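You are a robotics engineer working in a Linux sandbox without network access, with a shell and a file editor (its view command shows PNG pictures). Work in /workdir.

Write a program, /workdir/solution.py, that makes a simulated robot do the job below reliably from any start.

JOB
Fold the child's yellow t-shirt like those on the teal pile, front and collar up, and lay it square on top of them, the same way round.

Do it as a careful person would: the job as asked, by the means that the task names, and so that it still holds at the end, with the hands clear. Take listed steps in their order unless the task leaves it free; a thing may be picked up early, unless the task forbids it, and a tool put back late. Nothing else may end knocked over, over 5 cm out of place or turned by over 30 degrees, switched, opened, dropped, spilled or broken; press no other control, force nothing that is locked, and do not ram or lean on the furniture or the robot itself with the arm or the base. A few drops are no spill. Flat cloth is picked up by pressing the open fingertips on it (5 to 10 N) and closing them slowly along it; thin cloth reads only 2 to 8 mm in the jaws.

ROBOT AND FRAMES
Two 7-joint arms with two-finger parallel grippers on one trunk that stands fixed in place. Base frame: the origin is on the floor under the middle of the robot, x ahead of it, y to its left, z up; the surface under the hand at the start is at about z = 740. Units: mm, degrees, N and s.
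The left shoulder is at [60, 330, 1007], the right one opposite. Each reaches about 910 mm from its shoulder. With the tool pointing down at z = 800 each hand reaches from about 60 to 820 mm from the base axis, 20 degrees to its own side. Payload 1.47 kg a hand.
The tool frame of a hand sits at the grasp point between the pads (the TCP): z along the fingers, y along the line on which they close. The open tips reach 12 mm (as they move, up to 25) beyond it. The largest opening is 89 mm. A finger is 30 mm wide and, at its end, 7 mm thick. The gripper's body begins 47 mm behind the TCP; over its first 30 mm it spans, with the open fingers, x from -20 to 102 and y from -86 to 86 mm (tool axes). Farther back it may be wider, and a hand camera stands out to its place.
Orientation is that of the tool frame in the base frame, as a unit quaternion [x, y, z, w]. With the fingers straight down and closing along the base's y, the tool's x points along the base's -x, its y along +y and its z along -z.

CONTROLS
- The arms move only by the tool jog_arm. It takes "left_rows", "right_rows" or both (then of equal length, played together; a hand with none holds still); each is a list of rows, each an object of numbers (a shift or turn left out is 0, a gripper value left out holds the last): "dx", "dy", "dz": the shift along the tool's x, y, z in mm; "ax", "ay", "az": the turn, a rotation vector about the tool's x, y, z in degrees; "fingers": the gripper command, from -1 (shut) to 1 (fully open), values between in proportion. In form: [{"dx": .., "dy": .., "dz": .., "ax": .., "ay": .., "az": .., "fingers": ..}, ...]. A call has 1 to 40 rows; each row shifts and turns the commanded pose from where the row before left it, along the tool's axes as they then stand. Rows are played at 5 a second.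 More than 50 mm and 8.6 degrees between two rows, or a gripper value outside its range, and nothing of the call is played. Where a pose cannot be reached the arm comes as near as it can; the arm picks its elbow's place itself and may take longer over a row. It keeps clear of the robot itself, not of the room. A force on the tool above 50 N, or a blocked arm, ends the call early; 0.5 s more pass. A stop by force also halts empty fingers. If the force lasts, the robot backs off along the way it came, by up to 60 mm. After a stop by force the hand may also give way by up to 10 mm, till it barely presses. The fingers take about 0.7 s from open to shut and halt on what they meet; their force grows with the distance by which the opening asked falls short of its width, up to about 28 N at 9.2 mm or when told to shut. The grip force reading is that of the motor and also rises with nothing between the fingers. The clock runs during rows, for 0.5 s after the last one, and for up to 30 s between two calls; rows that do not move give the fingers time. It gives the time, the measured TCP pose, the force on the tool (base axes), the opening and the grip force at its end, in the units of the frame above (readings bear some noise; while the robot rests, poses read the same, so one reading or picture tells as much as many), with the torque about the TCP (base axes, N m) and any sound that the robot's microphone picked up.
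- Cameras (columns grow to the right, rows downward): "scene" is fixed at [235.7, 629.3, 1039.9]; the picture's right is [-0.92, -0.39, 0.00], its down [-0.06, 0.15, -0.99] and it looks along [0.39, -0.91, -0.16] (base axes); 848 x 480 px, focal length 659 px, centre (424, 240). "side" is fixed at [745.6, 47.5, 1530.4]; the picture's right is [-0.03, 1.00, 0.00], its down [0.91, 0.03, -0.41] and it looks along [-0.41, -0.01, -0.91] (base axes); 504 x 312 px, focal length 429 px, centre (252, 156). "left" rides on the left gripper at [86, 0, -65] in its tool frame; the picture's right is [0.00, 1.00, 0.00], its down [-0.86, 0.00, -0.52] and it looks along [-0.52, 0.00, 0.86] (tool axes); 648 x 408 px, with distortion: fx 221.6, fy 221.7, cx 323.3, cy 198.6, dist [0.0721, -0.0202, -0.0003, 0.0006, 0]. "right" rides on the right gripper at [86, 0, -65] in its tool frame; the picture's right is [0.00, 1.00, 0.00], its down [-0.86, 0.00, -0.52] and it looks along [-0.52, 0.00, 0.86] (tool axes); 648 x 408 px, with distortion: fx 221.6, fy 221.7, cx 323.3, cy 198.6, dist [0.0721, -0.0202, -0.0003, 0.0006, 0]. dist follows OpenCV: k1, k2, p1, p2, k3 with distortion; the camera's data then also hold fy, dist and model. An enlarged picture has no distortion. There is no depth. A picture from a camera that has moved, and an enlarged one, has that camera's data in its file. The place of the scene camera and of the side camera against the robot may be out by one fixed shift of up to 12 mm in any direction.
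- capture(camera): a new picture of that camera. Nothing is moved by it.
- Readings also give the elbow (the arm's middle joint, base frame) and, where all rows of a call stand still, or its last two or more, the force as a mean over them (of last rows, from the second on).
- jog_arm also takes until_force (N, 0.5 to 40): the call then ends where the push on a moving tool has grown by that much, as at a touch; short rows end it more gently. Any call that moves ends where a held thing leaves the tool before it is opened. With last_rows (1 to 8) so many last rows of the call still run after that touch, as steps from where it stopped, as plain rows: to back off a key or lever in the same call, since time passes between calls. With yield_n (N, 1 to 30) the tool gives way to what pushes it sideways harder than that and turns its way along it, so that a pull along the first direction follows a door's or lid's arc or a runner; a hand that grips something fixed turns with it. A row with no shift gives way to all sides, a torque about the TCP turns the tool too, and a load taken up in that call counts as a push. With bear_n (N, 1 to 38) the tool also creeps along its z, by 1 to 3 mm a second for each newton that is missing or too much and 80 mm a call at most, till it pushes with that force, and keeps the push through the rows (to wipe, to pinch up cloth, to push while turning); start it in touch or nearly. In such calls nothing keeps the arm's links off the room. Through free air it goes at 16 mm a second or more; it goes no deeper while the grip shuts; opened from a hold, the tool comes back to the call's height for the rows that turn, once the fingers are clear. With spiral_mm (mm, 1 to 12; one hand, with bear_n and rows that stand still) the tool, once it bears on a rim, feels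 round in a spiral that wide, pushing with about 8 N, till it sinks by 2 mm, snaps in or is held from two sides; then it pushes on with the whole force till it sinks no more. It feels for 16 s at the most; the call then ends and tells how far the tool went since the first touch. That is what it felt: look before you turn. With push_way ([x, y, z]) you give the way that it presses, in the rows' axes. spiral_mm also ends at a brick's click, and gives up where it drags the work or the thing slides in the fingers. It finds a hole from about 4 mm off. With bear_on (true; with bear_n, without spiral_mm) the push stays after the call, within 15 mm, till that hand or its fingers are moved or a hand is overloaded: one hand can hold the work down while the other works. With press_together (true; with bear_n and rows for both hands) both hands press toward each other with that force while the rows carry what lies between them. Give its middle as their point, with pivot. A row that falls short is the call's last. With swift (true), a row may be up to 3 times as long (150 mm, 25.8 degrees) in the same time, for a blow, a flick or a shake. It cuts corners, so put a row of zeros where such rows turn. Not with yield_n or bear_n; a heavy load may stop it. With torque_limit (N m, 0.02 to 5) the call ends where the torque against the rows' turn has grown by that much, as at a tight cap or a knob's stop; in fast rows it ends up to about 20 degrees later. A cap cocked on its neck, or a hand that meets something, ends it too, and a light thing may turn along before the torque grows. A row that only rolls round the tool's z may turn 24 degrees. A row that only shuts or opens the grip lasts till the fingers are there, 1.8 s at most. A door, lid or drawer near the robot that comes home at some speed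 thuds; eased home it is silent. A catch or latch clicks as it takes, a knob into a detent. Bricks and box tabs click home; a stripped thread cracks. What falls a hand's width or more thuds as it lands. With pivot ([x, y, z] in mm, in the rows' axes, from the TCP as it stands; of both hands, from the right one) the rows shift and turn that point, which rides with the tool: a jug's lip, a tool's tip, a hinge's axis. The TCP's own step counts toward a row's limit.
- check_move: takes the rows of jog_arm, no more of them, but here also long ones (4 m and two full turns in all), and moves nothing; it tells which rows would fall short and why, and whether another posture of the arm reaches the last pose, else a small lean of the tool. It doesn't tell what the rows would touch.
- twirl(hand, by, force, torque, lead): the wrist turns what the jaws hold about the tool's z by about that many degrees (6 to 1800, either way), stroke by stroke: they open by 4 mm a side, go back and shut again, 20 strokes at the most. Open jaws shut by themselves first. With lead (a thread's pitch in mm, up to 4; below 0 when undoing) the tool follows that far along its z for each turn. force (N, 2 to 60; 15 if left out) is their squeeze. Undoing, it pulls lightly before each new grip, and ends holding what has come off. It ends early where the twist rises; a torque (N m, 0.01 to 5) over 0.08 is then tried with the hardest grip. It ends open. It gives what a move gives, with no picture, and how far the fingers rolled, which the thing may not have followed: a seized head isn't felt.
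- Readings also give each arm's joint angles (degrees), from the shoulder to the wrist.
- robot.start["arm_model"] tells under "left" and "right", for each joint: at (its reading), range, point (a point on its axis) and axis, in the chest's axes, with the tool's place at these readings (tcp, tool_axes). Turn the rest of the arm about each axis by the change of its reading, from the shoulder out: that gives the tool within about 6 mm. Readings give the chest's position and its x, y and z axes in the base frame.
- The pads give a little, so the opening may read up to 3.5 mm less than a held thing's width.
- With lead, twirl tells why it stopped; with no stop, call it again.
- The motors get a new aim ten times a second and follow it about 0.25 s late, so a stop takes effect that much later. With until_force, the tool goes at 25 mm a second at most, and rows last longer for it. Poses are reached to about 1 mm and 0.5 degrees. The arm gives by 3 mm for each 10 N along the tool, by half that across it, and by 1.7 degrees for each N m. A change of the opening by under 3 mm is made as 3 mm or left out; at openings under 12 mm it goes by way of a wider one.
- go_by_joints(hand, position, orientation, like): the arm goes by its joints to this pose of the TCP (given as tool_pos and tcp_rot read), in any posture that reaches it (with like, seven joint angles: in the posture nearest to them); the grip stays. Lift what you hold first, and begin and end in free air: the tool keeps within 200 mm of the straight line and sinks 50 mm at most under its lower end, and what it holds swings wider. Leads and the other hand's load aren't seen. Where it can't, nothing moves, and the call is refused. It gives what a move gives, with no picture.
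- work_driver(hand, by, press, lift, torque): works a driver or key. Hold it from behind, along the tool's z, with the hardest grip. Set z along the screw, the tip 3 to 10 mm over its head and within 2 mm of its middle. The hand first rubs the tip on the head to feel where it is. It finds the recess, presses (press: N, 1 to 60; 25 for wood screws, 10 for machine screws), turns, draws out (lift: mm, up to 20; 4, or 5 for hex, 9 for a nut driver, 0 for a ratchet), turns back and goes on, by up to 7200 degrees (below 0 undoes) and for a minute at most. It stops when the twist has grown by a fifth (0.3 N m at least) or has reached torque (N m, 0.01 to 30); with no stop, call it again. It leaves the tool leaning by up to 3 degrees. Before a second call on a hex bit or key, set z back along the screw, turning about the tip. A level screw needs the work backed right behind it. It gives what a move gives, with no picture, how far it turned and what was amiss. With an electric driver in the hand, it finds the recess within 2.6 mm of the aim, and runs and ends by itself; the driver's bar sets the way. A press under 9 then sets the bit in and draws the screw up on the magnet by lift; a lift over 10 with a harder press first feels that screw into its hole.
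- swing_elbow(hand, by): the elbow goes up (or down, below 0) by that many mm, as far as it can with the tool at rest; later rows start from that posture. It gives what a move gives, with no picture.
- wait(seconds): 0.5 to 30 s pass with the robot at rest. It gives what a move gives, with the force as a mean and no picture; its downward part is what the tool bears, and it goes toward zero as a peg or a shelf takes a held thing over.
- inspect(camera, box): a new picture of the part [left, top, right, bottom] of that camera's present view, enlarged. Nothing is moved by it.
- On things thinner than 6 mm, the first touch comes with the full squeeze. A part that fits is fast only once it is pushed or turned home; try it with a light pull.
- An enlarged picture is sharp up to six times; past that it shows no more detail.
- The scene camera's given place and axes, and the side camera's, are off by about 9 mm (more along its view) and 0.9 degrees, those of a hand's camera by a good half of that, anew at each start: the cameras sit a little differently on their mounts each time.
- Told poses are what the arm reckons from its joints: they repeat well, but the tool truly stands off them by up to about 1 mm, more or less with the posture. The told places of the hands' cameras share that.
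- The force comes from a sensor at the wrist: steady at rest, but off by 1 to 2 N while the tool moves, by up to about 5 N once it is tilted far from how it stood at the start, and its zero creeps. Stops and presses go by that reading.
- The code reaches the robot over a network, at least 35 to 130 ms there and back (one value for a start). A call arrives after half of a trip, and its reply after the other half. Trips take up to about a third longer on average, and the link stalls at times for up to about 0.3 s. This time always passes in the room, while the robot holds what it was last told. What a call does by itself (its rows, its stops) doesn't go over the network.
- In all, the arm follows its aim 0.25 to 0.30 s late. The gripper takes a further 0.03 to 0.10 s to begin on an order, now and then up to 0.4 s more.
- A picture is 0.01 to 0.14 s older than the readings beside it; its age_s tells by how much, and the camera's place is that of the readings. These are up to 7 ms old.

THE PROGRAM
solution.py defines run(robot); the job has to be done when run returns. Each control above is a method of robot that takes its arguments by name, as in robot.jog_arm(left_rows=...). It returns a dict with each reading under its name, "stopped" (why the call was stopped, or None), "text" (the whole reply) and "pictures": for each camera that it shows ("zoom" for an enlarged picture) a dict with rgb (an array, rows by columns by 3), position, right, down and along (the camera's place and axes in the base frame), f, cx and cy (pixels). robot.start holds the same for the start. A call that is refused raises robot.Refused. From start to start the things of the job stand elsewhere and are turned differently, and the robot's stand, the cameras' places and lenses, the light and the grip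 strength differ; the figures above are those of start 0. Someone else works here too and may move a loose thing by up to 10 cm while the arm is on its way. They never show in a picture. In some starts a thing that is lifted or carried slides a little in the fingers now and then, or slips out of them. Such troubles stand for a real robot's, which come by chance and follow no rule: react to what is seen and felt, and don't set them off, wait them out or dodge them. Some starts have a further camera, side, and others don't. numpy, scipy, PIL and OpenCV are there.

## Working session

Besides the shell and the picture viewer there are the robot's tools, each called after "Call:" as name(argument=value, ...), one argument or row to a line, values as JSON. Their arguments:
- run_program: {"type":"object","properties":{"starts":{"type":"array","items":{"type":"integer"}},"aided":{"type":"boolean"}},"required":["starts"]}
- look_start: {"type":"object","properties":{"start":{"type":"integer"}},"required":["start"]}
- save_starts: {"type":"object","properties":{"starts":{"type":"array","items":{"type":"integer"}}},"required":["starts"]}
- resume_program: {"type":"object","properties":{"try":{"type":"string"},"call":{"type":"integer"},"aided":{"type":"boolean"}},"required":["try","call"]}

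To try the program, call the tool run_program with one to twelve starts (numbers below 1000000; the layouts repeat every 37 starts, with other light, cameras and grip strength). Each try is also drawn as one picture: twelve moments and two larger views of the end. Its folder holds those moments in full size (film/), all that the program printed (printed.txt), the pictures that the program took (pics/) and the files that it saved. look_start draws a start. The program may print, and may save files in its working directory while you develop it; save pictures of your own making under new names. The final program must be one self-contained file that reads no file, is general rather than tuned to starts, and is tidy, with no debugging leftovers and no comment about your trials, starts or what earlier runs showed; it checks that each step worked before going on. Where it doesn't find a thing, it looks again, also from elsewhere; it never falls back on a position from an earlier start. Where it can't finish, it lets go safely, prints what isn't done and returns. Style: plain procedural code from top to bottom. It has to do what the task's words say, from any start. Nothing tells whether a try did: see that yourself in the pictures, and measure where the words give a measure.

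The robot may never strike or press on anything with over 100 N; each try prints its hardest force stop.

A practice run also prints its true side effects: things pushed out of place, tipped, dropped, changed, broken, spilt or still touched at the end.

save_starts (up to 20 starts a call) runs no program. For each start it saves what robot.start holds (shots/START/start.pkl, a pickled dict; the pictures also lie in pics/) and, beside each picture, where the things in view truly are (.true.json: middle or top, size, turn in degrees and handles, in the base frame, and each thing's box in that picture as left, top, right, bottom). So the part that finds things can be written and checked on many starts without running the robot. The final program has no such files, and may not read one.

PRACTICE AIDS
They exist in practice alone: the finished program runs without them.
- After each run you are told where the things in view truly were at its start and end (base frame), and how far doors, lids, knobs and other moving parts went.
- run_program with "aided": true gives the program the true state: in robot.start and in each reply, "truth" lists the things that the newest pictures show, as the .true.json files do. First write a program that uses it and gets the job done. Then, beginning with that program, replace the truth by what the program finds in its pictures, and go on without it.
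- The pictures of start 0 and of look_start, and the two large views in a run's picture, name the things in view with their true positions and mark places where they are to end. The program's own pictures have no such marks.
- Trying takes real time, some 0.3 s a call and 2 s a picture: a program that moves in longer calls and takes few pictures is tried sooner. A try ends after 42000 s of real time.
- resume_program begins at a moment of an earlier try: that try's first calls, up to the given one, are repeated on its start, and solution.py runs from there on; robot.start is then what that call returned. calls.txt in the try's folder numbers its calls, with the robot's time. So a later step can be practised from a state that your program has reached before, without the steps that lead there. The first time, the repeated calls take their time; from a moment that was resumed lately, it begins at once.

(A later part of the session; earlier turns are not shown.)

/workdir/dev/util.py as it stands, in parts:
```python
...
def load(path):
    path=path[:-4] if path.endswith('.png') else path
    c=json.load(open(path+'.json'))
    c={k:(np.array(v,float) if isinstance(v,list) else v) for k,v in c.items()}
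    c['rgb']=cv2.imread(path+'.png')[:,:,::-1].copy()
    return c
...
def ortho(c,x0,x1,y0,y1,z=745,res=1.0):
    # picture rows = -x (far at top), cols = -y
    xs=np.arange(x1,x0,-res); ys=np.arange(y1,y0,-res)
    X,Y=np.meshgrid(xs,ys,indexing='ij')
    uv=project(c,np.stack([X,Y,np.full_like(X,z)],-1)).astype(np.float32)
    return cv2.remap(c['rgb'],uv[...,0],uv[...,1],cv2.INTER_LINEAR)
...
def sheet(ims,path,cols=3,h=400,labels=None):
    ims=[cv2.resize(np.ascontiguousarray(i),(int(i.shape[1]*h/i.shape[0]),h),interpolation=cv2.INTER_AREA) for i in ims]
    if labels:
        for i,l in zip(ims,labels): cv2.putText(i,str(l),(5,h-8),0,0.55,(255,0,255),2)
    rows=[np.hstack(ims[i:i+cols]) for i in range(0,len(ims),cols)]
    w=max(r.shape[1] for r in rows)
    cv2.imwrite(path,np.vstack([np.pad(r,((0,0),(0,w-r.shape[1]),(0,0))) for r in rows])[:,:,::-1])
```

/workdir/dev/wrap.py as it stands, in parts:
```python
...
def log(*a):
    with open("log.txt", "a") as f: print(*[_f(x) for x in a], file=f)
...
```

```bash
cd /workdir; grep -v "capture" runs/009_start9/log.txt | sed 's/jog_arm //' | cut -c1-210
```

```text
start 9 {PACKET_GAP: 70}
#1 t=1.2 go_by_joints ['reset_posture', 'prepare'] L [415.4, 170.5, 1154.5] w88.8 F[-0.1, -0.2, -0.2] 
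#2 t=3.1 go_by_joints ['reset_posture', 'prepare'] R [415.4, -169.9, 1153.9] w88.8 F[0.0, 0.0, 0.0] 
#3 t=4.3 ['withdraw', 'look'] L [414.3, 170.0, 1154.1] w88.8 F[0.2, -0.1, -0.3] R [414.9, -170.6, 1154.1] w88.8 F[0.0, 0.1, 0.0] 
   TRUE [574.0, -96.0, 772.0] [[495.0, -100.0, 741.0], [567.0, -91.0, 741.0], [623.0, -194.0, 741.0], [519.0, -19.0, 741.0]] [658.0, -118.0, 745.0] 0.200 851.0
   TRUE [574.0, -96.0, 772.0] [[495.0, -100.0, 741.0], [567.0, -91.0, 741.0], [623.0, -194.0, 741.0], [519.0, -19.0, 741.0]] [658.0, -118.0, 745.0] 0.200 851.0
#7 t=7.0 ['gauge', 'prepare'] L [418.5, 116.1, 824.2] w88.8 F[-0.3, -0.2, -0.4] 
#10 t=8.3 ['gauge', 'prepare'] L [419.2, 116.5, 782.3] w30.0 F[-0.1, 0.0, -0.3] 
#11 t=10.5 ['gauge', 'prepare'] L [418.8, 116.4, 765.2] w30.0 F[0.4, 0.1, 0.5] stopped in row 8 (left hand): the force on the tool changed by as much as was asked; the commanded pose now lies on the row's line,
#12 t=13.3 ['withdraw', 'gauge'] L [473.3, 170.0, 1155.6] w88.4 F[-0.1, -0.1, -0.5] 
#13 t=15.7 ['gauge', 'prepare'] R [419.1, -303.9, 824.1] w88.8 F[-0.1, 0.1, 0.3] 
   TRUE [574.0, -96.0, 772.0] [[495.0, -100.0, 741.0], [567.0, -91.0, 741.0], [623.0, -194.0, 741.0], [519.0, -19.0, 741.0]] [658.0, -118.0, 745.0] 0.200 851.0
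   TRUE [574.0, -96.0, 772.0] [[495.0, -100.0, 741.0], [567.0, -91.0, 741.0], [623.0, -194.0, 741.0], [519.0, -19.0, 741.0]] [658.0, -118.0, 745.0] 0.200 851.0
#16 t=17.0 ['gauge', 'prepare'] R [419.5, -303.6, 782.4] w30.0 F[-0.2, 0.1, 0.1] 
#17 t=19.2 ['gauge', 'prepare'] R [420.0, -304.0, 765.1] w30.0 F[-0.1, 0.1, 0.8] stopped in row 8 (right hand): the force on the tool changed by as much as was asked; the commanded pose now lies on the row's li
#18 t=22.2 ['withdraw', 'gauge'] R [474.1, -169.3, 1155.5] w88.8 F[0.1, -0.1, 0.1] 
#19 t=23.4 ['withdraw', 'look'] L [474.7, 169.9, 1155.6] w88.4 F[-0.1, 0.1, -0.3] R [474.5, -170.8, 1155.6] w88.8 F[0.1, 0.1, 0.2] 
   TRUE [574.0, -96.0, 772.0] [[495.0, -100.0, 741.0], [567.0, -91.0, 741.0], [623.0, -194.0, 741.0], [519.0, -19.0, 741.0]] [658.0, -118.0, 745.0] 0.200 851.0
view None 0 19
#22 t=30.5 ['pinch', 'shake_out'] L [515.1, -15.0, 825.9] w29.7 F[0.1, 0.0, -0.4] R [619.6, -190.9, 825.2] w30.0 F[0.2, 0.0, -0.1] 
snap left 17.5 18.0
   TRUE [574.0, -96.0, 772.0] [[495.0, -100.0, 741.0], [567.0, -91.0, 741.0], [623.0, -194.0, 741.0], [519.0, -19.0, 741.0]] [658.0, -118.0, 745.0] 0.200 851.0
snap right 15.5 18.0
#25 t=31.6 ['pinch', 'shake_out'] L [515.8, -15.6, 781.4] w29.7 F[0.0, 0.0, -0.5] R [619.1, -190.0, 781.3] w30.0 F[0.0, -0.2, 0.3] 
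#26 t=35.6 ['pinch', 'shake_out'] L [523.7, -29.2, 769.7] w1.3 F[-1.4, 1.8, 7.1] R [615.2, -179.4, 767.9] w6.9 F[0.9, -1.8, 6.4] 
#27 t=39.4 ['hang_up', 'shake_out'] L [471.9, 86.6, 1220.2] w0.7 F[0.1, -0.3, -1.1] R [470.9, -87.1, 1220.8] w4.0 F[0.1, 0.0, -0.2] 
SETBACK the cloth slipped from the fingers
#28 t=42.9 ['let_go', 'run'] L [471.2, 87.6, 1261.3] w34.0 F[-0.3, 0.0, -0.4] R [470.1, -87.8, 1261.0] w34.0 F[0.0, 0.0, 0.0] 
#29 t=46.3 ['withdraw', 'look'] L [474.5, 169.7, 1155.1] w88.8 F[-0.3, -0.3, -0.1] R [474.0, -170.4, 1156.7] w88.8 F[-0.2, 0.0, 0.3] 
   TRUE [466.0, 6.0, 762.0] [[468.0, 94.0, 742.0], [507.0, -50.0, 741.0], [418.0, -99.0, 749.0], [477.0, 149.0, 741.0]] [520.0, -54.0, 743.0] 0.280 815.0
view None 0 99
#32 t=52.3 ['pinch', 'shake_out'] L [475.6, 151.1, 825.5] w30.0 F[0.1, 0.1, -0.1] R [489.6, -106.0, 825.9] w29.7 F[0.1, 0.3, -0.3] 
snap left 18.5 18.0
   TRUE [466.0, 6.0, 762.0] [[468.0, 94.0, 742.0], [507.0, -50.0, 741.0], [418.0, -99.0, 749.0], [477.0, 149.0, 741.0]] [520.0, -54.0, 743.0] 0.280 815.0
snap right 14.5 18.0
#35 t=53.3 ['pinch', 'shake_out'] L [477.0, 152.8, 781.7] w30.0 F[0.0, -0.1, 0.0] R [491.7, -102.3, 781.1] w29.7 F[0.1, 0.0, 0.5] 
#36 t=57.3 ['pinch', 'shake_out'] L [479.0, 138.1, 768.2] w5.3 F[-0.3, 2.2, 7.4] R [490.8, -88.4, 771.7] w3.3 F[0.3, -2.4, 7.1] 
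#37 t=60.3 ['hang_up', 'shake_out'] L [468.7, 114.2, 1222.2] w5.3 F[-0.4, 0.1, -0.6] R [470.7, -111.7, 1222.1] w2.6 F[0.2, 0.1, 0.0] 
#38 t=63.4 ['shake_out', 'run'] L [469.7, 166.6, 1222.0] w5.3 F[0.1, -1.4, -0.7] R [470.8, -164.7, 1221.3] w2.6 F[-0.2, 1.4, -0.2] stopped in row 7 (right hand): the force on the tool changed by as much as was 
#39 t=68.3 ['drape', 'shake_out'] L [775.8, 160.3, 771.3] w3.6 F[-0.3, -0.6, 0.4] R [777.3, -157.5, 773.8] w2.6 F[0.1, 0.1, 1.6] 
#40 t=70.6 ['let_go', 'shake_out'] L [776.3, 177.4, 811.6] w34.0 F[0.0, -0.1, -0.4] R [776.4, -174.1, 812.1] w34.0 F[0.0, 0.0, 0.2] 
#41 t=75.2 ['withdraw', 'look'] L [476.1, 170.7, 1156.2] w88.8 F[0.2, -0.2, -0.1] R [474.6, -173.0, 1154.0] w88.8 F[-0.1, -0.2, 0.2] 
   TRUE [663.0, -15.0, 746.0] [[479.0, 164.0, 754.0], [424.0, -128.0, 750.0], [689.0, -179.0, 756.0], [784.0, 161.0, 751.0]] [813.0, -77.0, 742.0] 0.820 778.0
view {middle: [450.9 20.0], axis: [0.973 -0.230], corners: [[415.6 -129.1], [486.2 169.2]], width: 306.5, misfit: 1.4, length: 407.0} 0 79
#44 t=84.0 ['pinch', 'lay_face_down'] L [496.3, 143.5, 820.6] w26.4 F[-0.1, -0.2, -0.1] R [436.0, -113.4, 820.3] w26.1 F[0.0, 0.1, 0.1] 
snap left 21.5 16.0
snap left 19.5 20
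   TRUE [663.0, -15.0, 746.0] [[479.0, 164.0, 754.0], [424.0, -128.0, 750.0], [689.0, -179.0, 756.0], [784.0, 161.0, 751.0]] [813.0, -77.0, 742.0] 0.820 778.0
snap right 9.5 16.0
snap right 16.5 20
#47 t=85.1 ['pinch', 'lay_face_down'] L [491.3, 147.5, 775.5] w26.4 F[-0.1, -0.4, -0.1] R [443.3, -111.1, 775.5] w26.1 F[0.1, 0.1, 0.2] 
#48 t=88.7 ['pinch', 'lay_face_down'] L [505.3, 142.8, 767.4] w5.0 F[-1.5, -0.3, 6.1] R [455.7, -113.3, 767.4] w3.6 F[-1.3, 1.4, 5.7] 
#49 t=91.5 ['hang_up', 'lay_face_down'] L [470.7, 130.5, 1227.2] w2.0 F[0.2, -0.4, -0.7] R [468.6, -130.5, 1226.8] w2.6 F[-0.1, 0.0, -0.1] 
#50 t=97.3 ['drape', 'lay_face_down'] L [727.3, 129.5, 773.3] w2.0 F[0.0, 0.2, 0.6] R [725.8, -129.3, 773.7] w2.6 F[0.2, 0.3, 1.1] 
#51 t=100.3 ['let_go', 'lay_face_down'] L [741.5, 130.1, 813.3] w34.3 F[0.1, -0.2, -0.3] R [740.4, -130.1, 813.3] w34.0 F[0.0, -0.1, 0.1] 
#52 t=105.7 ['withdraw', 'look'] L [475.7, 168.1, 1155.5] w88.8 F[-0.3, -0.2, -0.5] R [475.1, -169.0, 1155.5] w88.8 F[0.1, 0.0, 0.1] 
   TRUE [521.0, -10.0, 745.0] [[721.0, 141.0, 763.0], [713.0, -145.0, 754.0], [463.0, -203.0, 745.0], [423.0, 198.0, 752.0]] [325.0, -27.0, 743.0] 0.880 772.0
view {middle: [729.5 -10.5], axis: [-1.000 -0.019], corners: [[726.7 138.4], [732.3 -159.3]], width: 297.7, misfit: 2.6, length: 414.6} 0 0
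neck [315.7 -25.3] 1.3 [-0.999 -0.036]
#55 t=108.7 ['pinch', 'fold_side'] L [455.1, -134.5, 962.1] w31.7 F[0.1, -0.4, -0.4] R [687.1, -145.1, 938.6] w31.7 F[-0.1, -0.1, -0.2] 
   !! left hand out of reach, approached as far as the arm can: row 10 (row 10: the arm would meet the other arm; short by 40.0 mm and 0.0 degrees)
SETBACK the edge is out of reach
#56 t=111.7 ['let_go', 'run'] L [454.9, -134.2, 1002.2] w33.7 F[0.0, -0.1, -0.7] R [686.9, -145.7, 977.5] w33.7 F[-0.2, -0.1, -0.3] 
#57 t=114.3 ['withdraw', 'look'] L [475.4, 169.7, 1156.5] w88.4 F[0.1, -0.4, -0.4] R [474.8, -170.3, 1154.9] w88.8 F[0.1, -0.2, 0.1] 
   TRUE [521.0, -10.0, 745.0] [[721.0, 141.0, 763.0], [713.0, -145.0, 754.0], [463.0, -203.0, 745.0], [423.0, 198.0, 752.0]] [325.0, -27.0, 743.0] 0.880 772.0
view {middle: [728.1 -11.5], axis: [-1.000 -0.011], corners: [[726.5 137.7], [729.8 -160.7]], width: 298.4, misfit: 3.6, length: 412.8} 0 0
neck [315.8 -25.1] 1.2 [-0.999 -0.033]
#60 t=118.5 ['pinch', 'fold_side'] L [451.7, -147.7, 951.6] w32.3 F[0.1, -0.3, -0.4] R [689.6, -145.1, 939.2] w32.3 F[-0.2, 0.0, 0.0] 
   !! left hand out of reach, approached as far as the arm can: row 10 (row 10: the arm would meet the other arm; short by 24.0 mm and 0.0 degrees)
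SETBACK the edge is out of reach
#61 t=120.5 ['let_go', 'run'] L [451.3, -147.9, 991.8] w34.3 F[0.0, -0.7, -0.6] R [690.0, -145.2, 979.1] w34.3 F[0.1, 0.0, -0.1] 
#62 t=123.2 ['withdraw', 'look'] L [475.2, 170.0, 1156.0] w88.8 F[-0.2, -0.3, -0.4] R [475.4, -169.6, 1155.8] w88.4 F[0.1, 0.0, 0.0] 
   TRUE [521.0, -10.0, 745.0] [[721.0, 141.0, 763.0], [713.0, -145.0, 754.0], [463.0, -203.0, 745.0], [423.0, 198.0, 752.0]] [325.0, -27.0, 743.0] 0.880 772.0
view {middle: [728.4 -9.6], axis: [-1.000 -0.019], corners: [[725.6 139.4], [731.3 -158.6]], width: 298.0, misfit: 3.0, length: 413.5} 0 0
neck [315.7 -25.4] 1.4 [-0.999 -0.038]
#65 t=127.2 ['pinch', 'fold_side'] L [446.9, -203.4, 819.7] w25.7 F[-0.1, -0.6, -0.2] R [713.6, -140.8, 822.5] w26.1 F[0.0, 0.9, 0.5] 
   TRUE [521.0, -10.0, 745.0] [[721.0, 141.0, 763.0], [713.0, -145.0, 754.0], [463.0, -203.0, 745.0], [423.0, 198.0, 752.0]] [325.0, -27.0, 743.0] 0.880 772.0
snap right 18.5 16.0
snap left 17.5 16.0
#68 t=128.5 ['pinch', 'fold_side'] L [448.4, -205.1, 775.5] w25.7 F[0.2, -0.5, -0.2] R [712.3, -145.2, 774.5] w26.1 F[-0.2, 0.2, -0.1] 
#69 t=132.1 ['pinch', 'fold_side'] L [449.8, -196.8, 767.1] w4.0 F[-0.2, -2.6, 6.3] R [713.7, -132.6, 768.4] w2.6 F[-0.3, -1.5, 6.9] 
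#70 t=135.1 ['turn_over', 'fold_side'] L [442.8, -27.1, 771.3] w4.0 F[-0.3, -0.9, 2.2] R [710.3, -73.0, 771.4] w2.6 F[-0.2, -0.4, 1.5] 
#71 t=137.4 ['let_go', 'turn_over'] L [441.9, -10.1, 810.3] w33.7 F[0.0, -0.3, -0.6] R [708.6, -57.3, 810.3] w33.7 F[0.1, -0.2, 0.3] 
#72 t=140.4 ['withdraw', 'look'] L [476.3, 169.0, 1155.7] w88.4 F[0.0, -0.5, -0.3] R [476.6, -170.0, 1156.5] w88.4 F[0.0, 0.6, 0.0] 
   TRUE [522.0, 6.0, 747.0] [[722.0, 138.0, 765.0], [719.0, -71.0, 749.0], [461.0, -25.0, 748.0], [423.0, 198.0, 752.0]] [327.0, -30.0, 743.0] 0.720 781.0
first fold -0.050 108.2 1.2 84.3
#75 t=145.3 ['pinch', 'fold_side'] L [711.4, 118.7, 819.6] w26.4 F[0.2, -0.5, -0.3] R [432.0, 195.0, 821.0] w26.4 F[0.0, -0.1, 0.0] 
snap left 18.5 16.0
   TRUE [522.0, 6.0, 747.0] [[722.0, 138.0, 765.0], [719.0, -71.0, 749.0], [461.0, -25.0, 748.0], [423.0, 198.0, 752.0]] [327.0, -30.0, 743.0] 0.720 781.0
snap right 18.5 16.0
#78 t=146.5 ['pinch', 'fold_side'] L [711.2, 123.0, 776.5] w26.4 F[-0.1, -0.2, -0.3] R [432.6, 197.6, 775.3] w26.4 F[0.0, 0.1, 0.0] 
#79 t=150.1 ['pinch', 'fold_side'] L [712.8, 111.1, 767.3] w4.0 F[0.1, 2.0, 7.2] R [432.0, 187.4, 767.5] w4.0 F[0.2, 2.0, 6.3] 
#80 t=153.9 ['turn_over', 'fold_side'] L [708.7, 13.4, 772.1] w2.6 F[-0.2, 0.0, 2.9] R [428.9, -57.7, 772.8] w3.6 F[0.4, -0.1, 1.2] 
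#81 t=156.1 ['let_go', 'turn_over'] L [706.7, -2.8, 809.2] w33.7 F[0.1, -0.6, -0.4] R [429.0, -73.8, 812.6] w33.7 F[0.0, 0.1, 0.0] 
#82 t=159.1 ['withdraw', 'look'] L [474.2, 171.1, 1155.1] w88.4 F[0.1, -0.6, -0.5] R [475.0, -168.9, 1156.1] w88.4 F[0.0, 0.0, -0.2] 
   TRUE [523.0, -29.0, 749.0] [[721.0, 2.0, 760.0], [719.0, -73.0, 750.0], [462.0, -29.0, 747.0], [424.0, -73.0, 753.0]] [328.0, -31.0, 743.0] 0.510 776.0
strip {middle: [535.5 -28.0], axis: [-1.000 0.001], length: 427.0, width: 181.0}
#85 t=168.7 ['pinch', 'fold_in_half'] L [728.4, 39.6, 826.2] w31.7 F[0.1, -0.4, -0.3] R [731.2, -94.7, 827.2] w32.3 F[0.0, 0.0, -0.1] 
snap left 21.5 19.0
   TRUE [523.0, -29.0, 749.0] [[721.0, 2.0, 760.0], [719.0, -73.0, 750.0], [462.0, -29.0, 747.0], [424.0, -73.0, 753.0]] [328.0, -31.0, 743.0] 0.510 776.0
snap right 9.5 19.0
#88 t=170.8 ['pinch', 'fold_in_half'] L [733.1, 43.4, 779.0] w31.7 F[0.0, -0.6, -0.3] R [719.8, -96.1, 779.9] w32.3 F[0.0, 0.0, 0.4] 
#89 t=174.8 ['pinch', 'fold_in_half'] L [718.9, 37.1, 770.7] w2.3 F[1.4, 0.5, 7.3] R [706.0, -92.5, 772.0] w2.6 F[1.3, -0.4, 5.9] 
#90 t=179.8 ['turn_over', 'fold_in_half'] L [372.2, 32.0, 772.6] w2.3 F[0.8, -0.3, 4.9] R [385.7, -92.3, 774.3] w2.6 F[1.2, -0.5, 6.4] 
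#91 t=182.0 ['let_go', 'turn_over'] L [355.4, 32.5, 810.1] w34.0 F[0.1, -0.3, -0.6] R [367.6, -92.4, 811.6] w34.0 F[0.4, 0.0, -0.1] 
#92 t=187.2 ['view_of_pile', 'measure_pile'] R [480.3, -525.8, 1093.9] w88.8 F[0.1, 0.6, 0.1] 
   TRUE [448.0, -28.0, 755.0] [[388.0, -22.0, 757.0], [377.0, -71.0, 772.0], [461.0, -29.0, 746.0], [425.0, -73.0, 751.0]] [327.0, -31.0, 742.0] 0.270 790.0
pile {middle: [511.5 -530.4], axis: [1.000 0.021], length: 212.0, width: 179.0} [9.9, -0.128]
#94 t=192.5 ['withdraw', 'look'] L [476.7, 169.1, 1156.0] w88.4 F[0.4, -0.5, -0.6] R [476.6, -170.0, 1155.0] w88.8 F[0.1, 0.1, 0.0] 
   TRUE [448.0, -28.0, 755.0] [[388.0, -22.0, 757.0], [377.0, -71.0, 772.0], [461.0, -29.0, 746.0], [425.0, -73.0, 751.0]] [327.0, -31.0, 742.0] 0.270 790.0
packet {middle: [431.8 -28.1], axis: [0.998 0.057], length: 222.4, width: 183.0}
#97 t=196.4 ['pinch', 'lay_on_pile'] R [507.7, -24.0, 838.4] w69.6 F[0.2, 0.2, 0.1] 
   TRUE [448.0, -28.0, 755.0] [[388.0, -22.0, 757.0], [377.0, -71.0, 772.0], [461.0, -29.0, 746.0], [425.0, -73.0, 751.0]] [327.0, -31.0, 742.0] 0.270 790.0
snap right 35.5 35.0
#99 t=197.5 ['pinch', 'lay_on_pile'] R [508.2, -24.2, 793.3] w69.6 F[-0.3, 0.1, 0.3] 
#100 t=202.7 ['pinch', 'lay_on_pile'] R [476.1, -24.5, 774.1] w9.9 F[2.1, -0.1, 10.8] 
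#101 t=206.0 ['lay_on_pile', 'run'] R [323.0, -34.2, 1012.7] w9.6 F[0.0, 0.1, -0.6] 
#104 t=210.2 ['lay_on_pile', 'run'] R [633.2, -527.2, 1013.4] w9.6 F[0.1, 0.3, -0.8] 
#107 t=213.8 ['lay_on_pile', 'run'] R [473.3, -529.7, 829.6] w9.9 F[1.9, 0.1, 5.4] 
#110 t=216.1 ['let_go', 'lay_on_pile'] R [455.9, -530.2, 866.9] w70.0 F[0.0, 0.0, 0.0] 
#111 t=217.5 ['lay_on_pile', 'run'] R [456.2, -529.8, 965.4] w70.0 F[0.2, 0.0, -0.2] 
#112 t=218.8 ['view_of_pile', 'lay_on_pile'] R [480.7, -531.5, 1095.4] w88.8 F[0.1, 0.2, 0.0] 
   TRUE [506.0, -526.0, 811.0] [[549.0, -503.0, 792.0], [546.0, -591.0, 791.0], [497.0, -531.0, 802.0], [533.0, -572.0, 803.0]] [633.0, -508.0, 789.0] 0.240 863.0
#116 t=222.2 ['withdraw', 'run'] L [474.3, 169.6, 1155.3] w88.4 F[0.5, -0.6, -0.2] R [475.8, -169.7, 1155.6] w88.8 F[0.2, -0.1, 0.3] 
wall 1828.4
```

View /workdir/runs/009_start9/film.png

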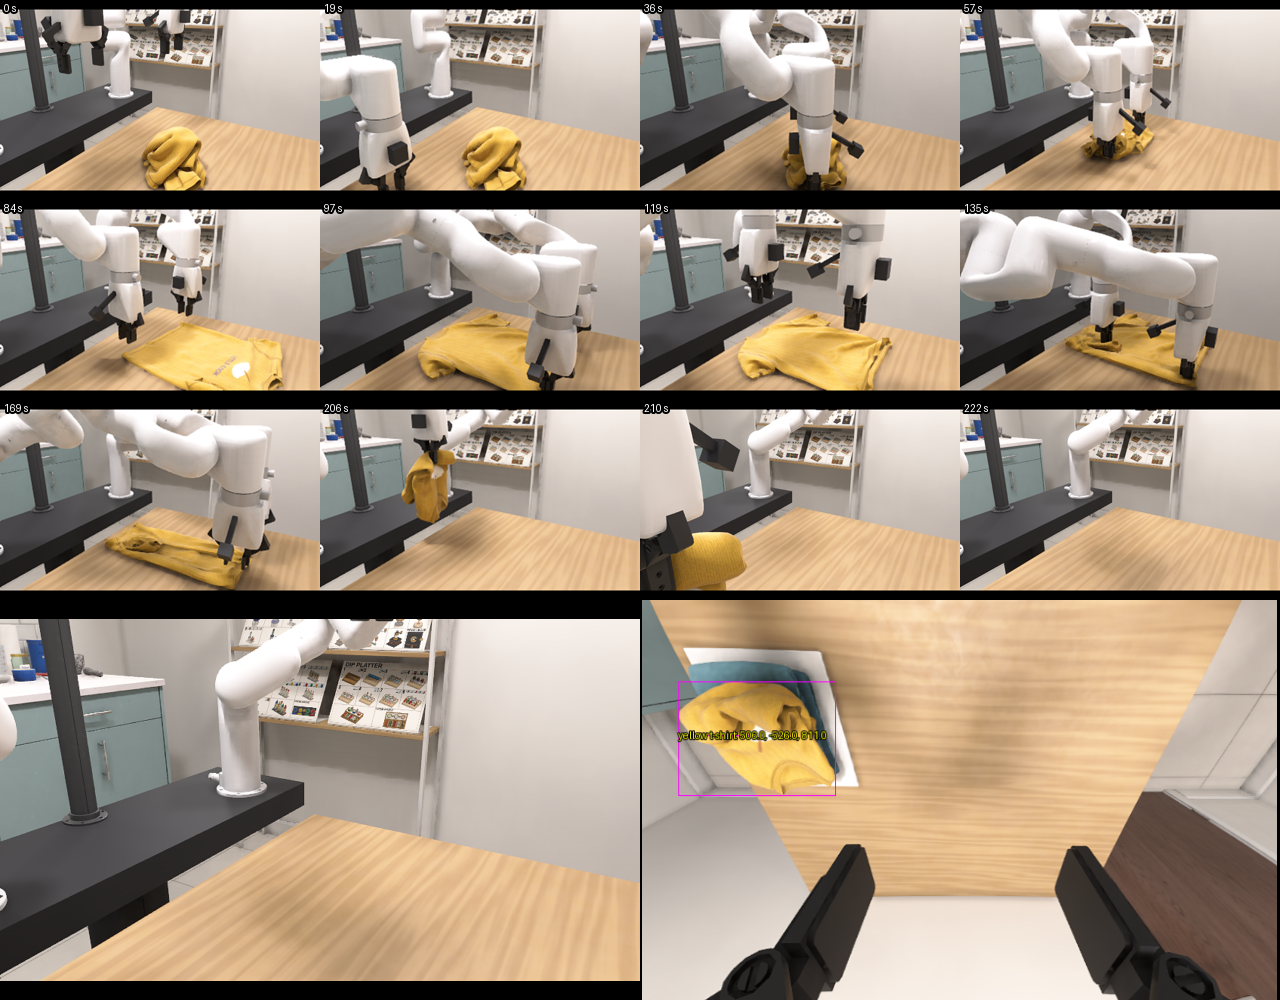

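```bash
cd /workdir; cat > dev/looks.py <<'E'
# usage: looks.py run [starts...]  -> one row per try: top views of every look that differs
import sys,re,glob,os;sys.path.insert(0,'/workdir/dev')
import util,numpy as np,cv2
def shots(d):
    L=open(d+'/log.txt').read().split('\n'); n0=int(open(d+'/calls.txt').read().split('\n')[0].split()[0]) if 0 else 0
    pics=sorted(glob.glob(d+'/pics/*.png')); caps=[l for l in L if re.match(r'#\d+ (capture|inspect)',l)]
    pics=[p for p in pics if not os.path.basename(p).startswith('000')]
    return list(zip(caps,pics[-len(caps):]))
def top(f,res=2.4,x=(200,860),y=(-290,290),z=746):
    return util.ortho(util.load(f),x[0],x[1],y[0],y[1],z,res)
if __name__=='__main__':
    run=sys.argv[1]; rows=[]
    ds=[f'/workdir/runs/{run}_start{s}' for s in sys.argv[2:]] or sorted(glob.glob(f'/workdir/runs/{run}_start*'),key=lambda d:int(d.split('start')[1]))
    ims=[];labs=[]
    for d in ds:
        last=None
        for l,f in shots(d):
            if "capture right ['shoot', 'look']" in l:
                im=top(f); m=cv2.blur(((im[...,1].astype(int)-im[...,2])>0.52*im[...,1]).astype(np.float32),(5,5))
                if last is not None and np.abs(m-last).mean()>0.008: ims.append(im); labs.append(d.split('start')[1]+':'+l.split()[0])
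                last=m
    util.sheet(ims,'/workdir/view/a.png',8,230,labs)
E
python dev/looks.py 009
```

```text
(no output)
```

View /workdir/view/a.png

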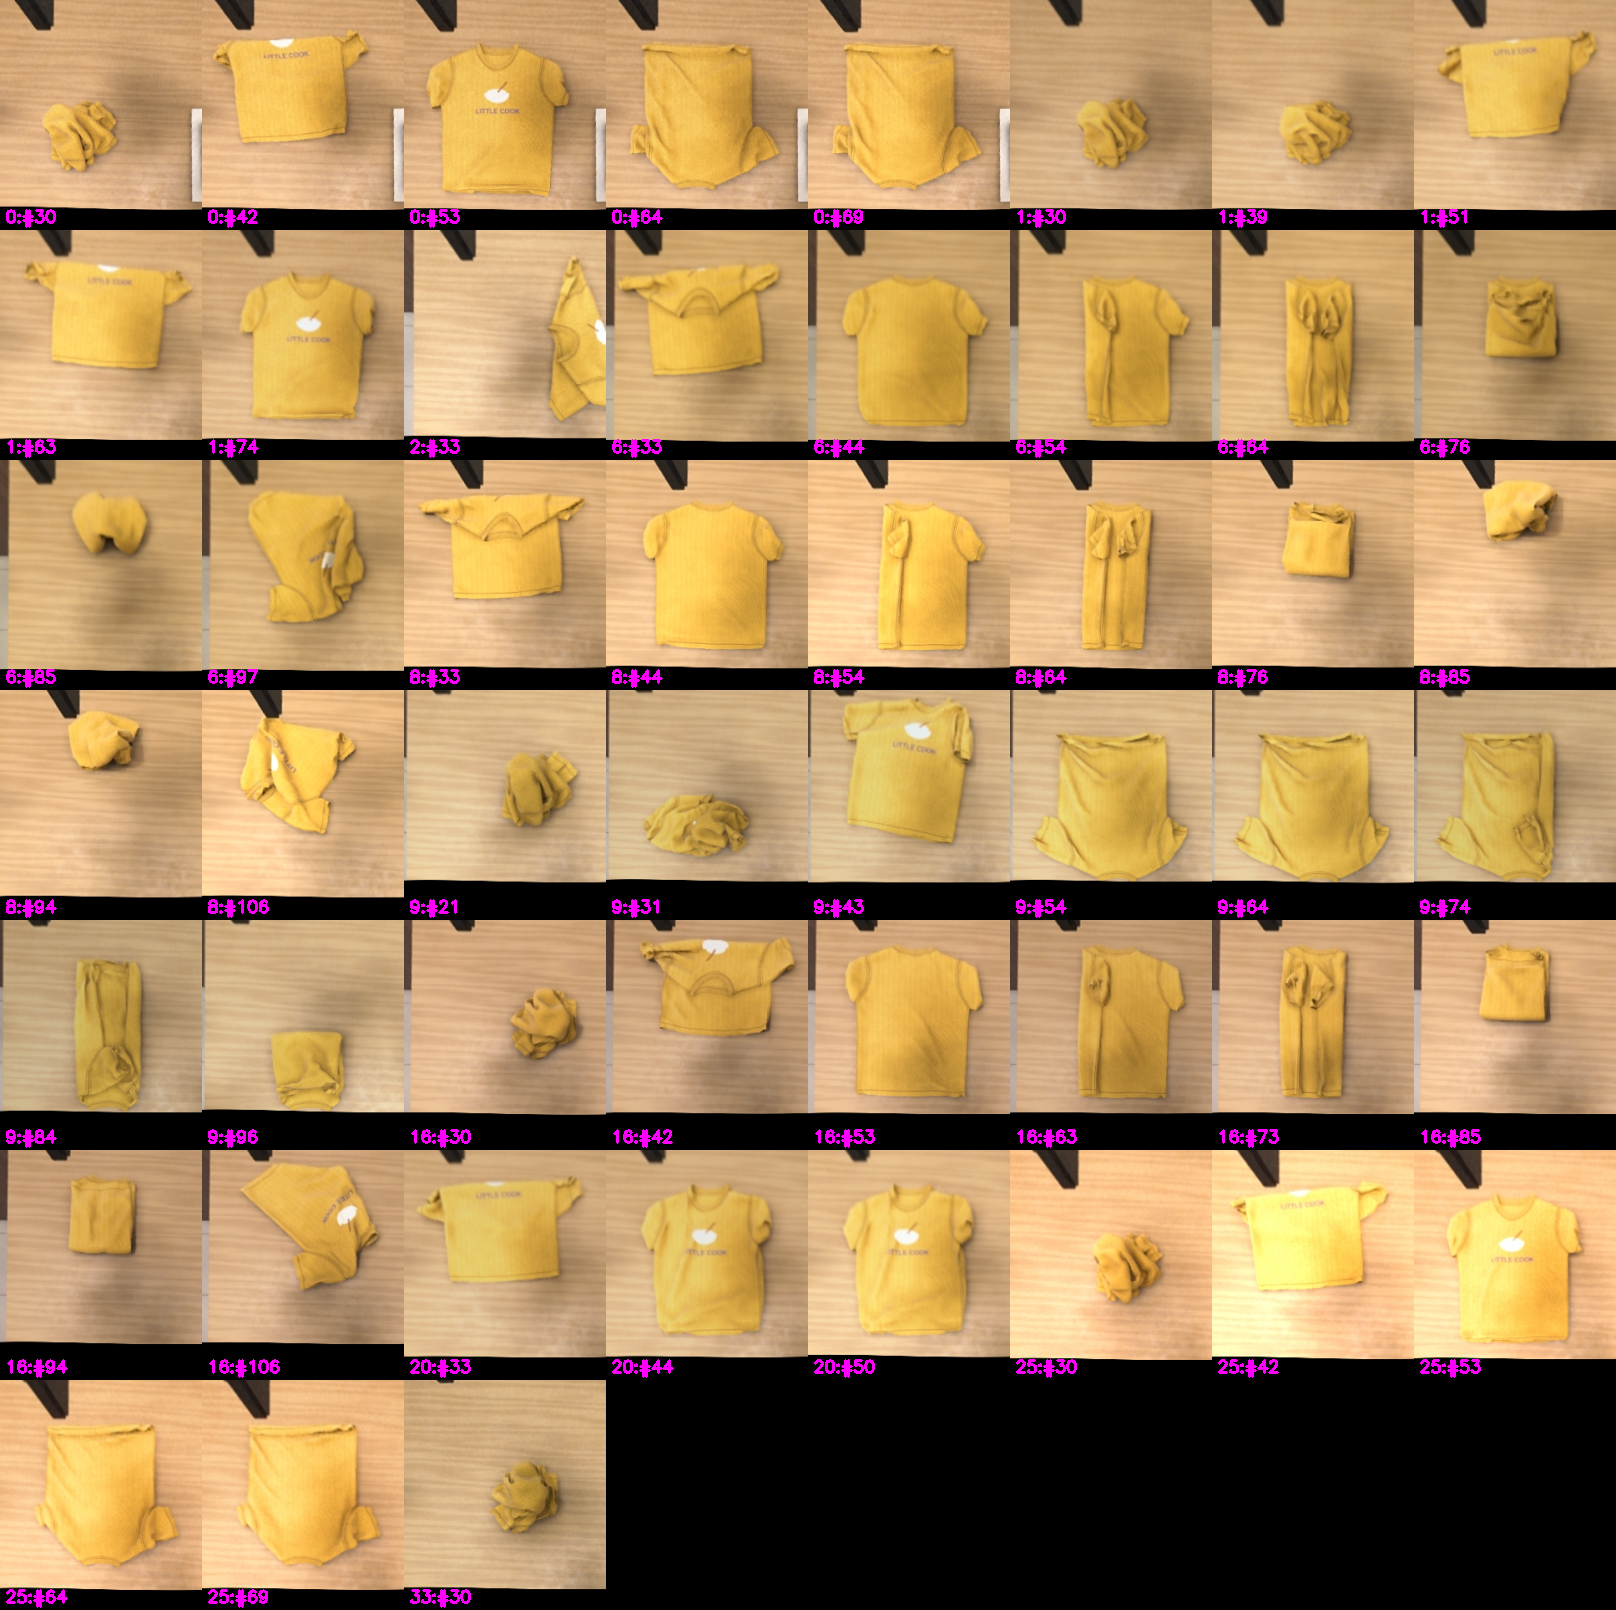

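```bash
cd /workdir; for s in 0 1 2 20 25 4 6 8 10 16 33; do echo "== $s"; grep -B1 -E "SETBACK|!!" runs/009_start$s/log.txt | grep -v -E "^--|TRUE|capture" | sed 's/jog_arm //; s/hand out of reach, approached as far as the arm can//' | cut -c1-200 | awk '!s[$0]++' | head -8; done
```

```text
== 0
#26 t=35.5 ['pinch', 'shake_out'] L [423.3, 124.7, 769.9] w0.0 F[-0.7, 1.6, 7.1] R [513.6, -30.3, 767.2] w2.9 F[0.9, -1.3, 6.3] 
SETBACK the fingers closed on nothing
#65 t=140.2 ['pinch', 'fold_side'] L [427.9, -124.7, 955.2] w31.2 F[-0.3, -0.1, 0.0] R [689.9, -114.6, 938.5] w31.7 F[0.4, -0.5, 0.6] 
   !! left : row 11 (row 11: the arm would meet the other arm; short by 34.0 mm and 0.0 degrees)
SETBACK the edge is out of reach
#70 t=148.8 ['pinch', 'fold_side'] L [424.2, -127.7, 951.9] w31.7 F[-0.5, -0.1, 0.1] R [691.6, -116.8, 939.0] w32.0 F[0.4, -0.3, 1.5] 
   !! left : row 11 (row 11: the arm would meet the other arm; short by 31.0 mm and 0.0 degrees)
== 1
#26 t=38.6 ['pinch', 'shake_out'] L [422.4, 71.0, 769.7] w0.0 F[-1.0, 1.8, 6.3] R [513.8, -81.0, 767.2] w2.7 F[-0.2, -2.1, 8.3] 
SETBACK the fingers closed on nothing
#35 t=64.8 ['pinch', 'shake_out'] L [413.0, 27.5, 776.3] w0.8 F[-2.0, 1.2, 7.6] R [543.3, -40.9, 770.0] w3.1 F[1.5, -1.4, 6.7] 
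== 2
#29 t=49.9 ['drape', 'shake_out'] L [736.1, 218.9, 773.1] w0.3 F[0.4, -0.8, 0.8] R [736.7, -218.7, 772.6] w3.9 F[-0.4, 0.6, 1.8] 
SETBACK the cloth slipped from the fingers
#34 t=67.5 ['pinch', 'shake_out'] L [334.7, -157.6, 920.6] w30.0 F[-0.1, -0.3, 0.3] R [754.3, -200.2, 916.7] w30.0 F[0.0, -0.4, 0.1] 
   !! left : row 39 (row 39: the arm would meet the other arm; short by 8.0 mm and 1.0 degrees)
SETBACK the edge is out of reach
#39 t=84.7 ['pinch', 'shake_out'] L [336.0, -156.7, 920.1] w29.7 F[0.0, -0.2, 0.2] R [754.0, -200.8, 916.6] w30.0 F[0.3, -0.4, 0.5] 
#44 t=101.7 ['pinch', 'shake_out'] L [333.0, -155.3, 920.9] w30.5 F[-0.1, -0.3, 0.2] R [750.9, -202.2, 914.0] w29.7 F[-0.2, -0.3, 0.6] 
   !! left : row 39 (row 39: the arm would meet the other arm; short by 10.0 mm and 1.0 degrees)
== 20
snap left None 20
SETBACK the edge is not where it was seen
== 25
#26 t=38.0 ['pinch', 'shake_out'] L [472.6, 24.9, 769.1] w0.0 F[-1.5, 1.9, 7.4] R [565.1, -130.2, 767.9] w4.9 F[0.8, -1.8, 6.6] 
SETBACK the fingers closed on nothing
#65 t=148.8 ['pinch', 'fold_side'] L [427.5, -133.7, 962.0] w32.4 F[-0.3, 0.2, 0.0] R [703.5, -136.3, 941.2] w32.4 F[-0.4, 0.1, 0.4] 
   !! left : row 10 (row 10: the arm would meet the other arm; short by 43.0 mm and 1.0 degrees)
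SETBACK the edge is out of reach
#70 t=158.7 ['pinch', 'fold_side'] L [422.4, -151.2, 953.2] w32.0 F[-0.3, 0.0, 0.4] R [682.1, -143.7, 938.1] w32.0 F[-0.2, -0.2, 0.1] 
   !! left : row 10 (row 10: the arm would meet the other arm; short by 24.0 mm and 0.0 degrees)
== 4
snap left None 18.0
SETBACK the edge is not where it was seen
== 6
#81 t=169.3 ['lay_on_pile', 'run'] R [695.3, -17.5, 939.0] w6.4 F[-0.2, -0.3, -0.8] 
   !! right : row 11 (row 11: the arm is stretched; short by 11.0 mm and 1.0 degrees)
SETBACK the way is blocked
#102 t=221.8 ['pinch', 'lay_face_down'] L [760.4, 145.7, 781.9] w26.4 F[-12.7, -1.3, 28.9] R [718.6, -111.9, 773.7] w25.6 F[0.3, -0.2, 0.6] 
SETBACK something is in the way of the fingers
snap left None 16.0
SETBACK the edge is not where it was seen
== 8
#81 t=174.5 ['lay_on_pile', 'run'] R [712.6, -18.1, 932.5] w4.3 F[0.4, -0.1, -0.7] 
   !! right : row 10 (row 10: the arm is stretched; short by 14.0 mm and 2.0 degrees)
SETBACK the way is blocked
#90 t=197.1 ['pinch', 'shake_out'] L [657.2, 56.4, 772.7] w4.0 F[-0.8, 1.8, 6.7] R [746.1, -70.7, 775.8] w0.0 F[1.5, -1.7, 6.6] 
SETBACK the fingers closed on nothing
== 10
snap left -22.5 18.0
SETBACK the edge is not where it was seen
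snap left -21.5 18.0
== 16
#26 t=36.6 ['pinch', 'shake_out'] L [534.4, -30.6, 766.9] w6.5 F[-0.8, 1.7, 7.5] R [621.5, -183.1, 769.4] w0.0 F[0.4, -2.0, 6.6] 
SETBACK the fingers closed on nothing
#49 t=106.5 ['drape', 'lay_face_down'] L [374.7, 126.7, 773.6] w0.4 F[0.1, 0.4, 0.3] R [376.7, -127.3, 772.5] w2.3 F[-0.2, 0.1, -0.2] 
SETBACK the cloth slipped from the fingers
#90 t=198.1 ['lay_on_pile', 'run'] R [684.7, 3.4, 900.6] w4.9 F[-0.2, -0.2, -0.9] 
   !! right : row 8 (row 8: the arm is stretched; short by 26.0 mm and 0.0 degrees)
SETBACK the way is blocked
== 33
#26 t=36.0 ['pinch', 'shake_out'] L [480.8, 22.3, 767.0] w3.2 F[-1.3, 1.7, 7.5] R [576.6, -133.4, 769.7] w0.0 F[0.2, -1.8, 6.0] 
SETBACK the fingers closed on nothing
snap right None 18.0
SETBACK the edge is not where it was seen
```

```bash
cd /workdir; python - <<'E'
import sys;sys.path.insert(0,'dev')
import util,looks,cv2
def pic(s,n):
    for l,f in looks.shots(f'runs/009_start{s}'):
        if l.startswith(f'#{n} '): return f
def last(s,key,k=-1):
    return [f for l,f in looks.shots(f'runs/009_start{s}') if key in l][k]
ims=[util.load(f)['rgb'] for f in [last(4,"left ['shoot', 'pinch']"),last(10,"left ['shoot', 'pinch']"),last(20,"left ['shoot', 'pinch']"),
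 last(8,"right ['shoot', 'pinch']",4),last(8,"right ['shoot', 'pinch']",5),last(16,"right ['shoot', 'pinch']",6),pic(9,98),pic(9,112+1),pic(9,102)]]
util.sheet(ims,'view/a.png',3,340)
E
grep -E "view |w0\.[0-9]" runs/009_start{0,1,2,20,25}/log.txt | cut -c1-200 | sed 's/corners.*width//' | awk '!s[$0]++' | head -30
```

```text
runs/009_start0/log.txt:view None 0 8
runs/009_start0/log.txt:#26 t=35.5 jog_arm ['pinch', 'shake_out'] L [423.3, 124.7, 769.9] w0.0 F[-0.7, 1.6, 7.1] R [513.6, -30.3, 767.2] w2.9 F[0.9, -1.3, 6.3] 
runs/009_start0/log.txt:view None 0 17
runs/009_start0/log.txt:view {middle: [466.6 23.2], axis: [0.997 0.074], : 301.2, misfit: 2.2, length: 297.1} 0 1
runs/009_start0/log.txt:view {middle: [313.1 22.0], axis: [0.999 -0.037], : 304.3, misfit: 1.4, length: 424.6} 0 46
runs/009_start0/log.txt:view {middle: [733.7 24.3], axis: [-1.000 -0.002], : 306.5, misfit: 7.2, length: 407.8} 0 0
runs/009_start0/log.txt:view {middle: [733.0 25.9], axis: [-1.000 -0.004], : 306.1, misfit: 7.9, length: 407.2} 0 0
runs/009_start1/log.txt:view None 0 5
runs/009_start1/log.txt:#26 t=38.6 jog_arm ['pinch', 'shake_out'] L [422.4, 71.0, 769.7] w0.0 F[-1.0, 1.8, 6.3] R [513.8, -81.0, 767.2] w2.7 F[-0.2, -2.1, 8.3] 
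runs/009_start1/log.txt:view None 0 11
runs/009_start1/log.txt:#35 t=64.8 jog_arm ['pinch', 'shake_out'] L [413.0, 27.5, 776.3] w0.8 F[-2.0, 1.2, 7.6] R [543.3, -40.9, 770.0] w3.1 F[1.5, -1.4, 6.7] 
runs/009_start1/log.txt:view None 0 0
runs/009_start1/log.txt:view {middle: [471.8 -1.2], axis: [0.995 -0.096], : 299.6, misfit: 1.6, length: 289.8} 0 6
runs/009_start1/log.txt:view {middle: [319.3 3.1], axis: [1.000 -0.002], : 289.9, misfit: 1.5, length: 418.6} 0 46
runs/009_start2/log.txt:view None 0 17
runs/009_start2/log.txt:#28 t=45.1 jog_arm ['shake_out', 'run'] L [427.1, 223.0, 1222.6] w0.3 F[-0.2, -0.2, 0.2] R [427.4, -225.1, 1221.5] w3.9 F[0.3, -0.6, -0.2] stopped in row 15 (left hand): the he
runs/009_start2/log.txt:#29 t=49.9 jog_arm ['drape', 'shake_out'] L [736.1, 218.9, 773.1] w0.3 F[0.4, -0.8, 0.8] R [736.7, -218.7, 772.6] w3.9 F[-0.4, 0.6, 1.8] 
runs/009_start2/log.txt:view None 0 0
runs/009_start20/log.txt:view None 0 0
runs/009_start20/log.txt:view {middle: [484.9 -1.7], axis: [0.999 0.047], : 310.8, misfit: 2.3, length: 286.3} 0 5
runs/009_start20/log.txt:view {middle: [332.2 -8.9], axis: [1.000 -0.009], : 278.6, misfit: 3.4, length: 424.2} 0 45
runs/009_start20/log.txt:view {middle: [332.6 -9.0], axis: [1.000 -0.007], : 279.7, misfit: 3.2, length: 427.7} 0 45
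runs/009_start20/log.txt:view {middle: [332.4 -8.4], axis: [1.000 -0.009], : 278.6, misfit: 3.4, length: 428.0} 0 42
runs/009_start20/log.txt:view {middle: [332.4 -8.2], axis: [1.000 -0.009], : 279.8, misfit: 2.7, length: 424.0} 0 43
runs/009_start25/log.txt:view None 0 6
runs/009_start25/log.txt:#26 t=38.0 jog_arm ['pinch', 'shake_out'] L [472.6, 24.9, 769.1] w0.0 F[-1.5, 1.9, 7.4] R [565.1, -130.2, 767.9] w4.9 F[0.8, -1.8, 6.6] 
runs/009_start25/log.txt:view None 0 15
runs/009_start25/log.txt:view {middle: [470.4 2.6], axis: [0.998 0.061], : 308.1, misfit: 2.0, length: 300.0} 0 0
runs/009_start25/log.txt:view {middle: [310.4 -1.6], axis: [1.000 0.007], : 311.7, misfit: 2.6, length: 429.2} 0 41
runs/009_start25/log.txt:view {middle: [737.3 -3.3], axis: [-1.000 -0.029], : 303.7, misfit: 1.7, length: 408.6} 0 0
```

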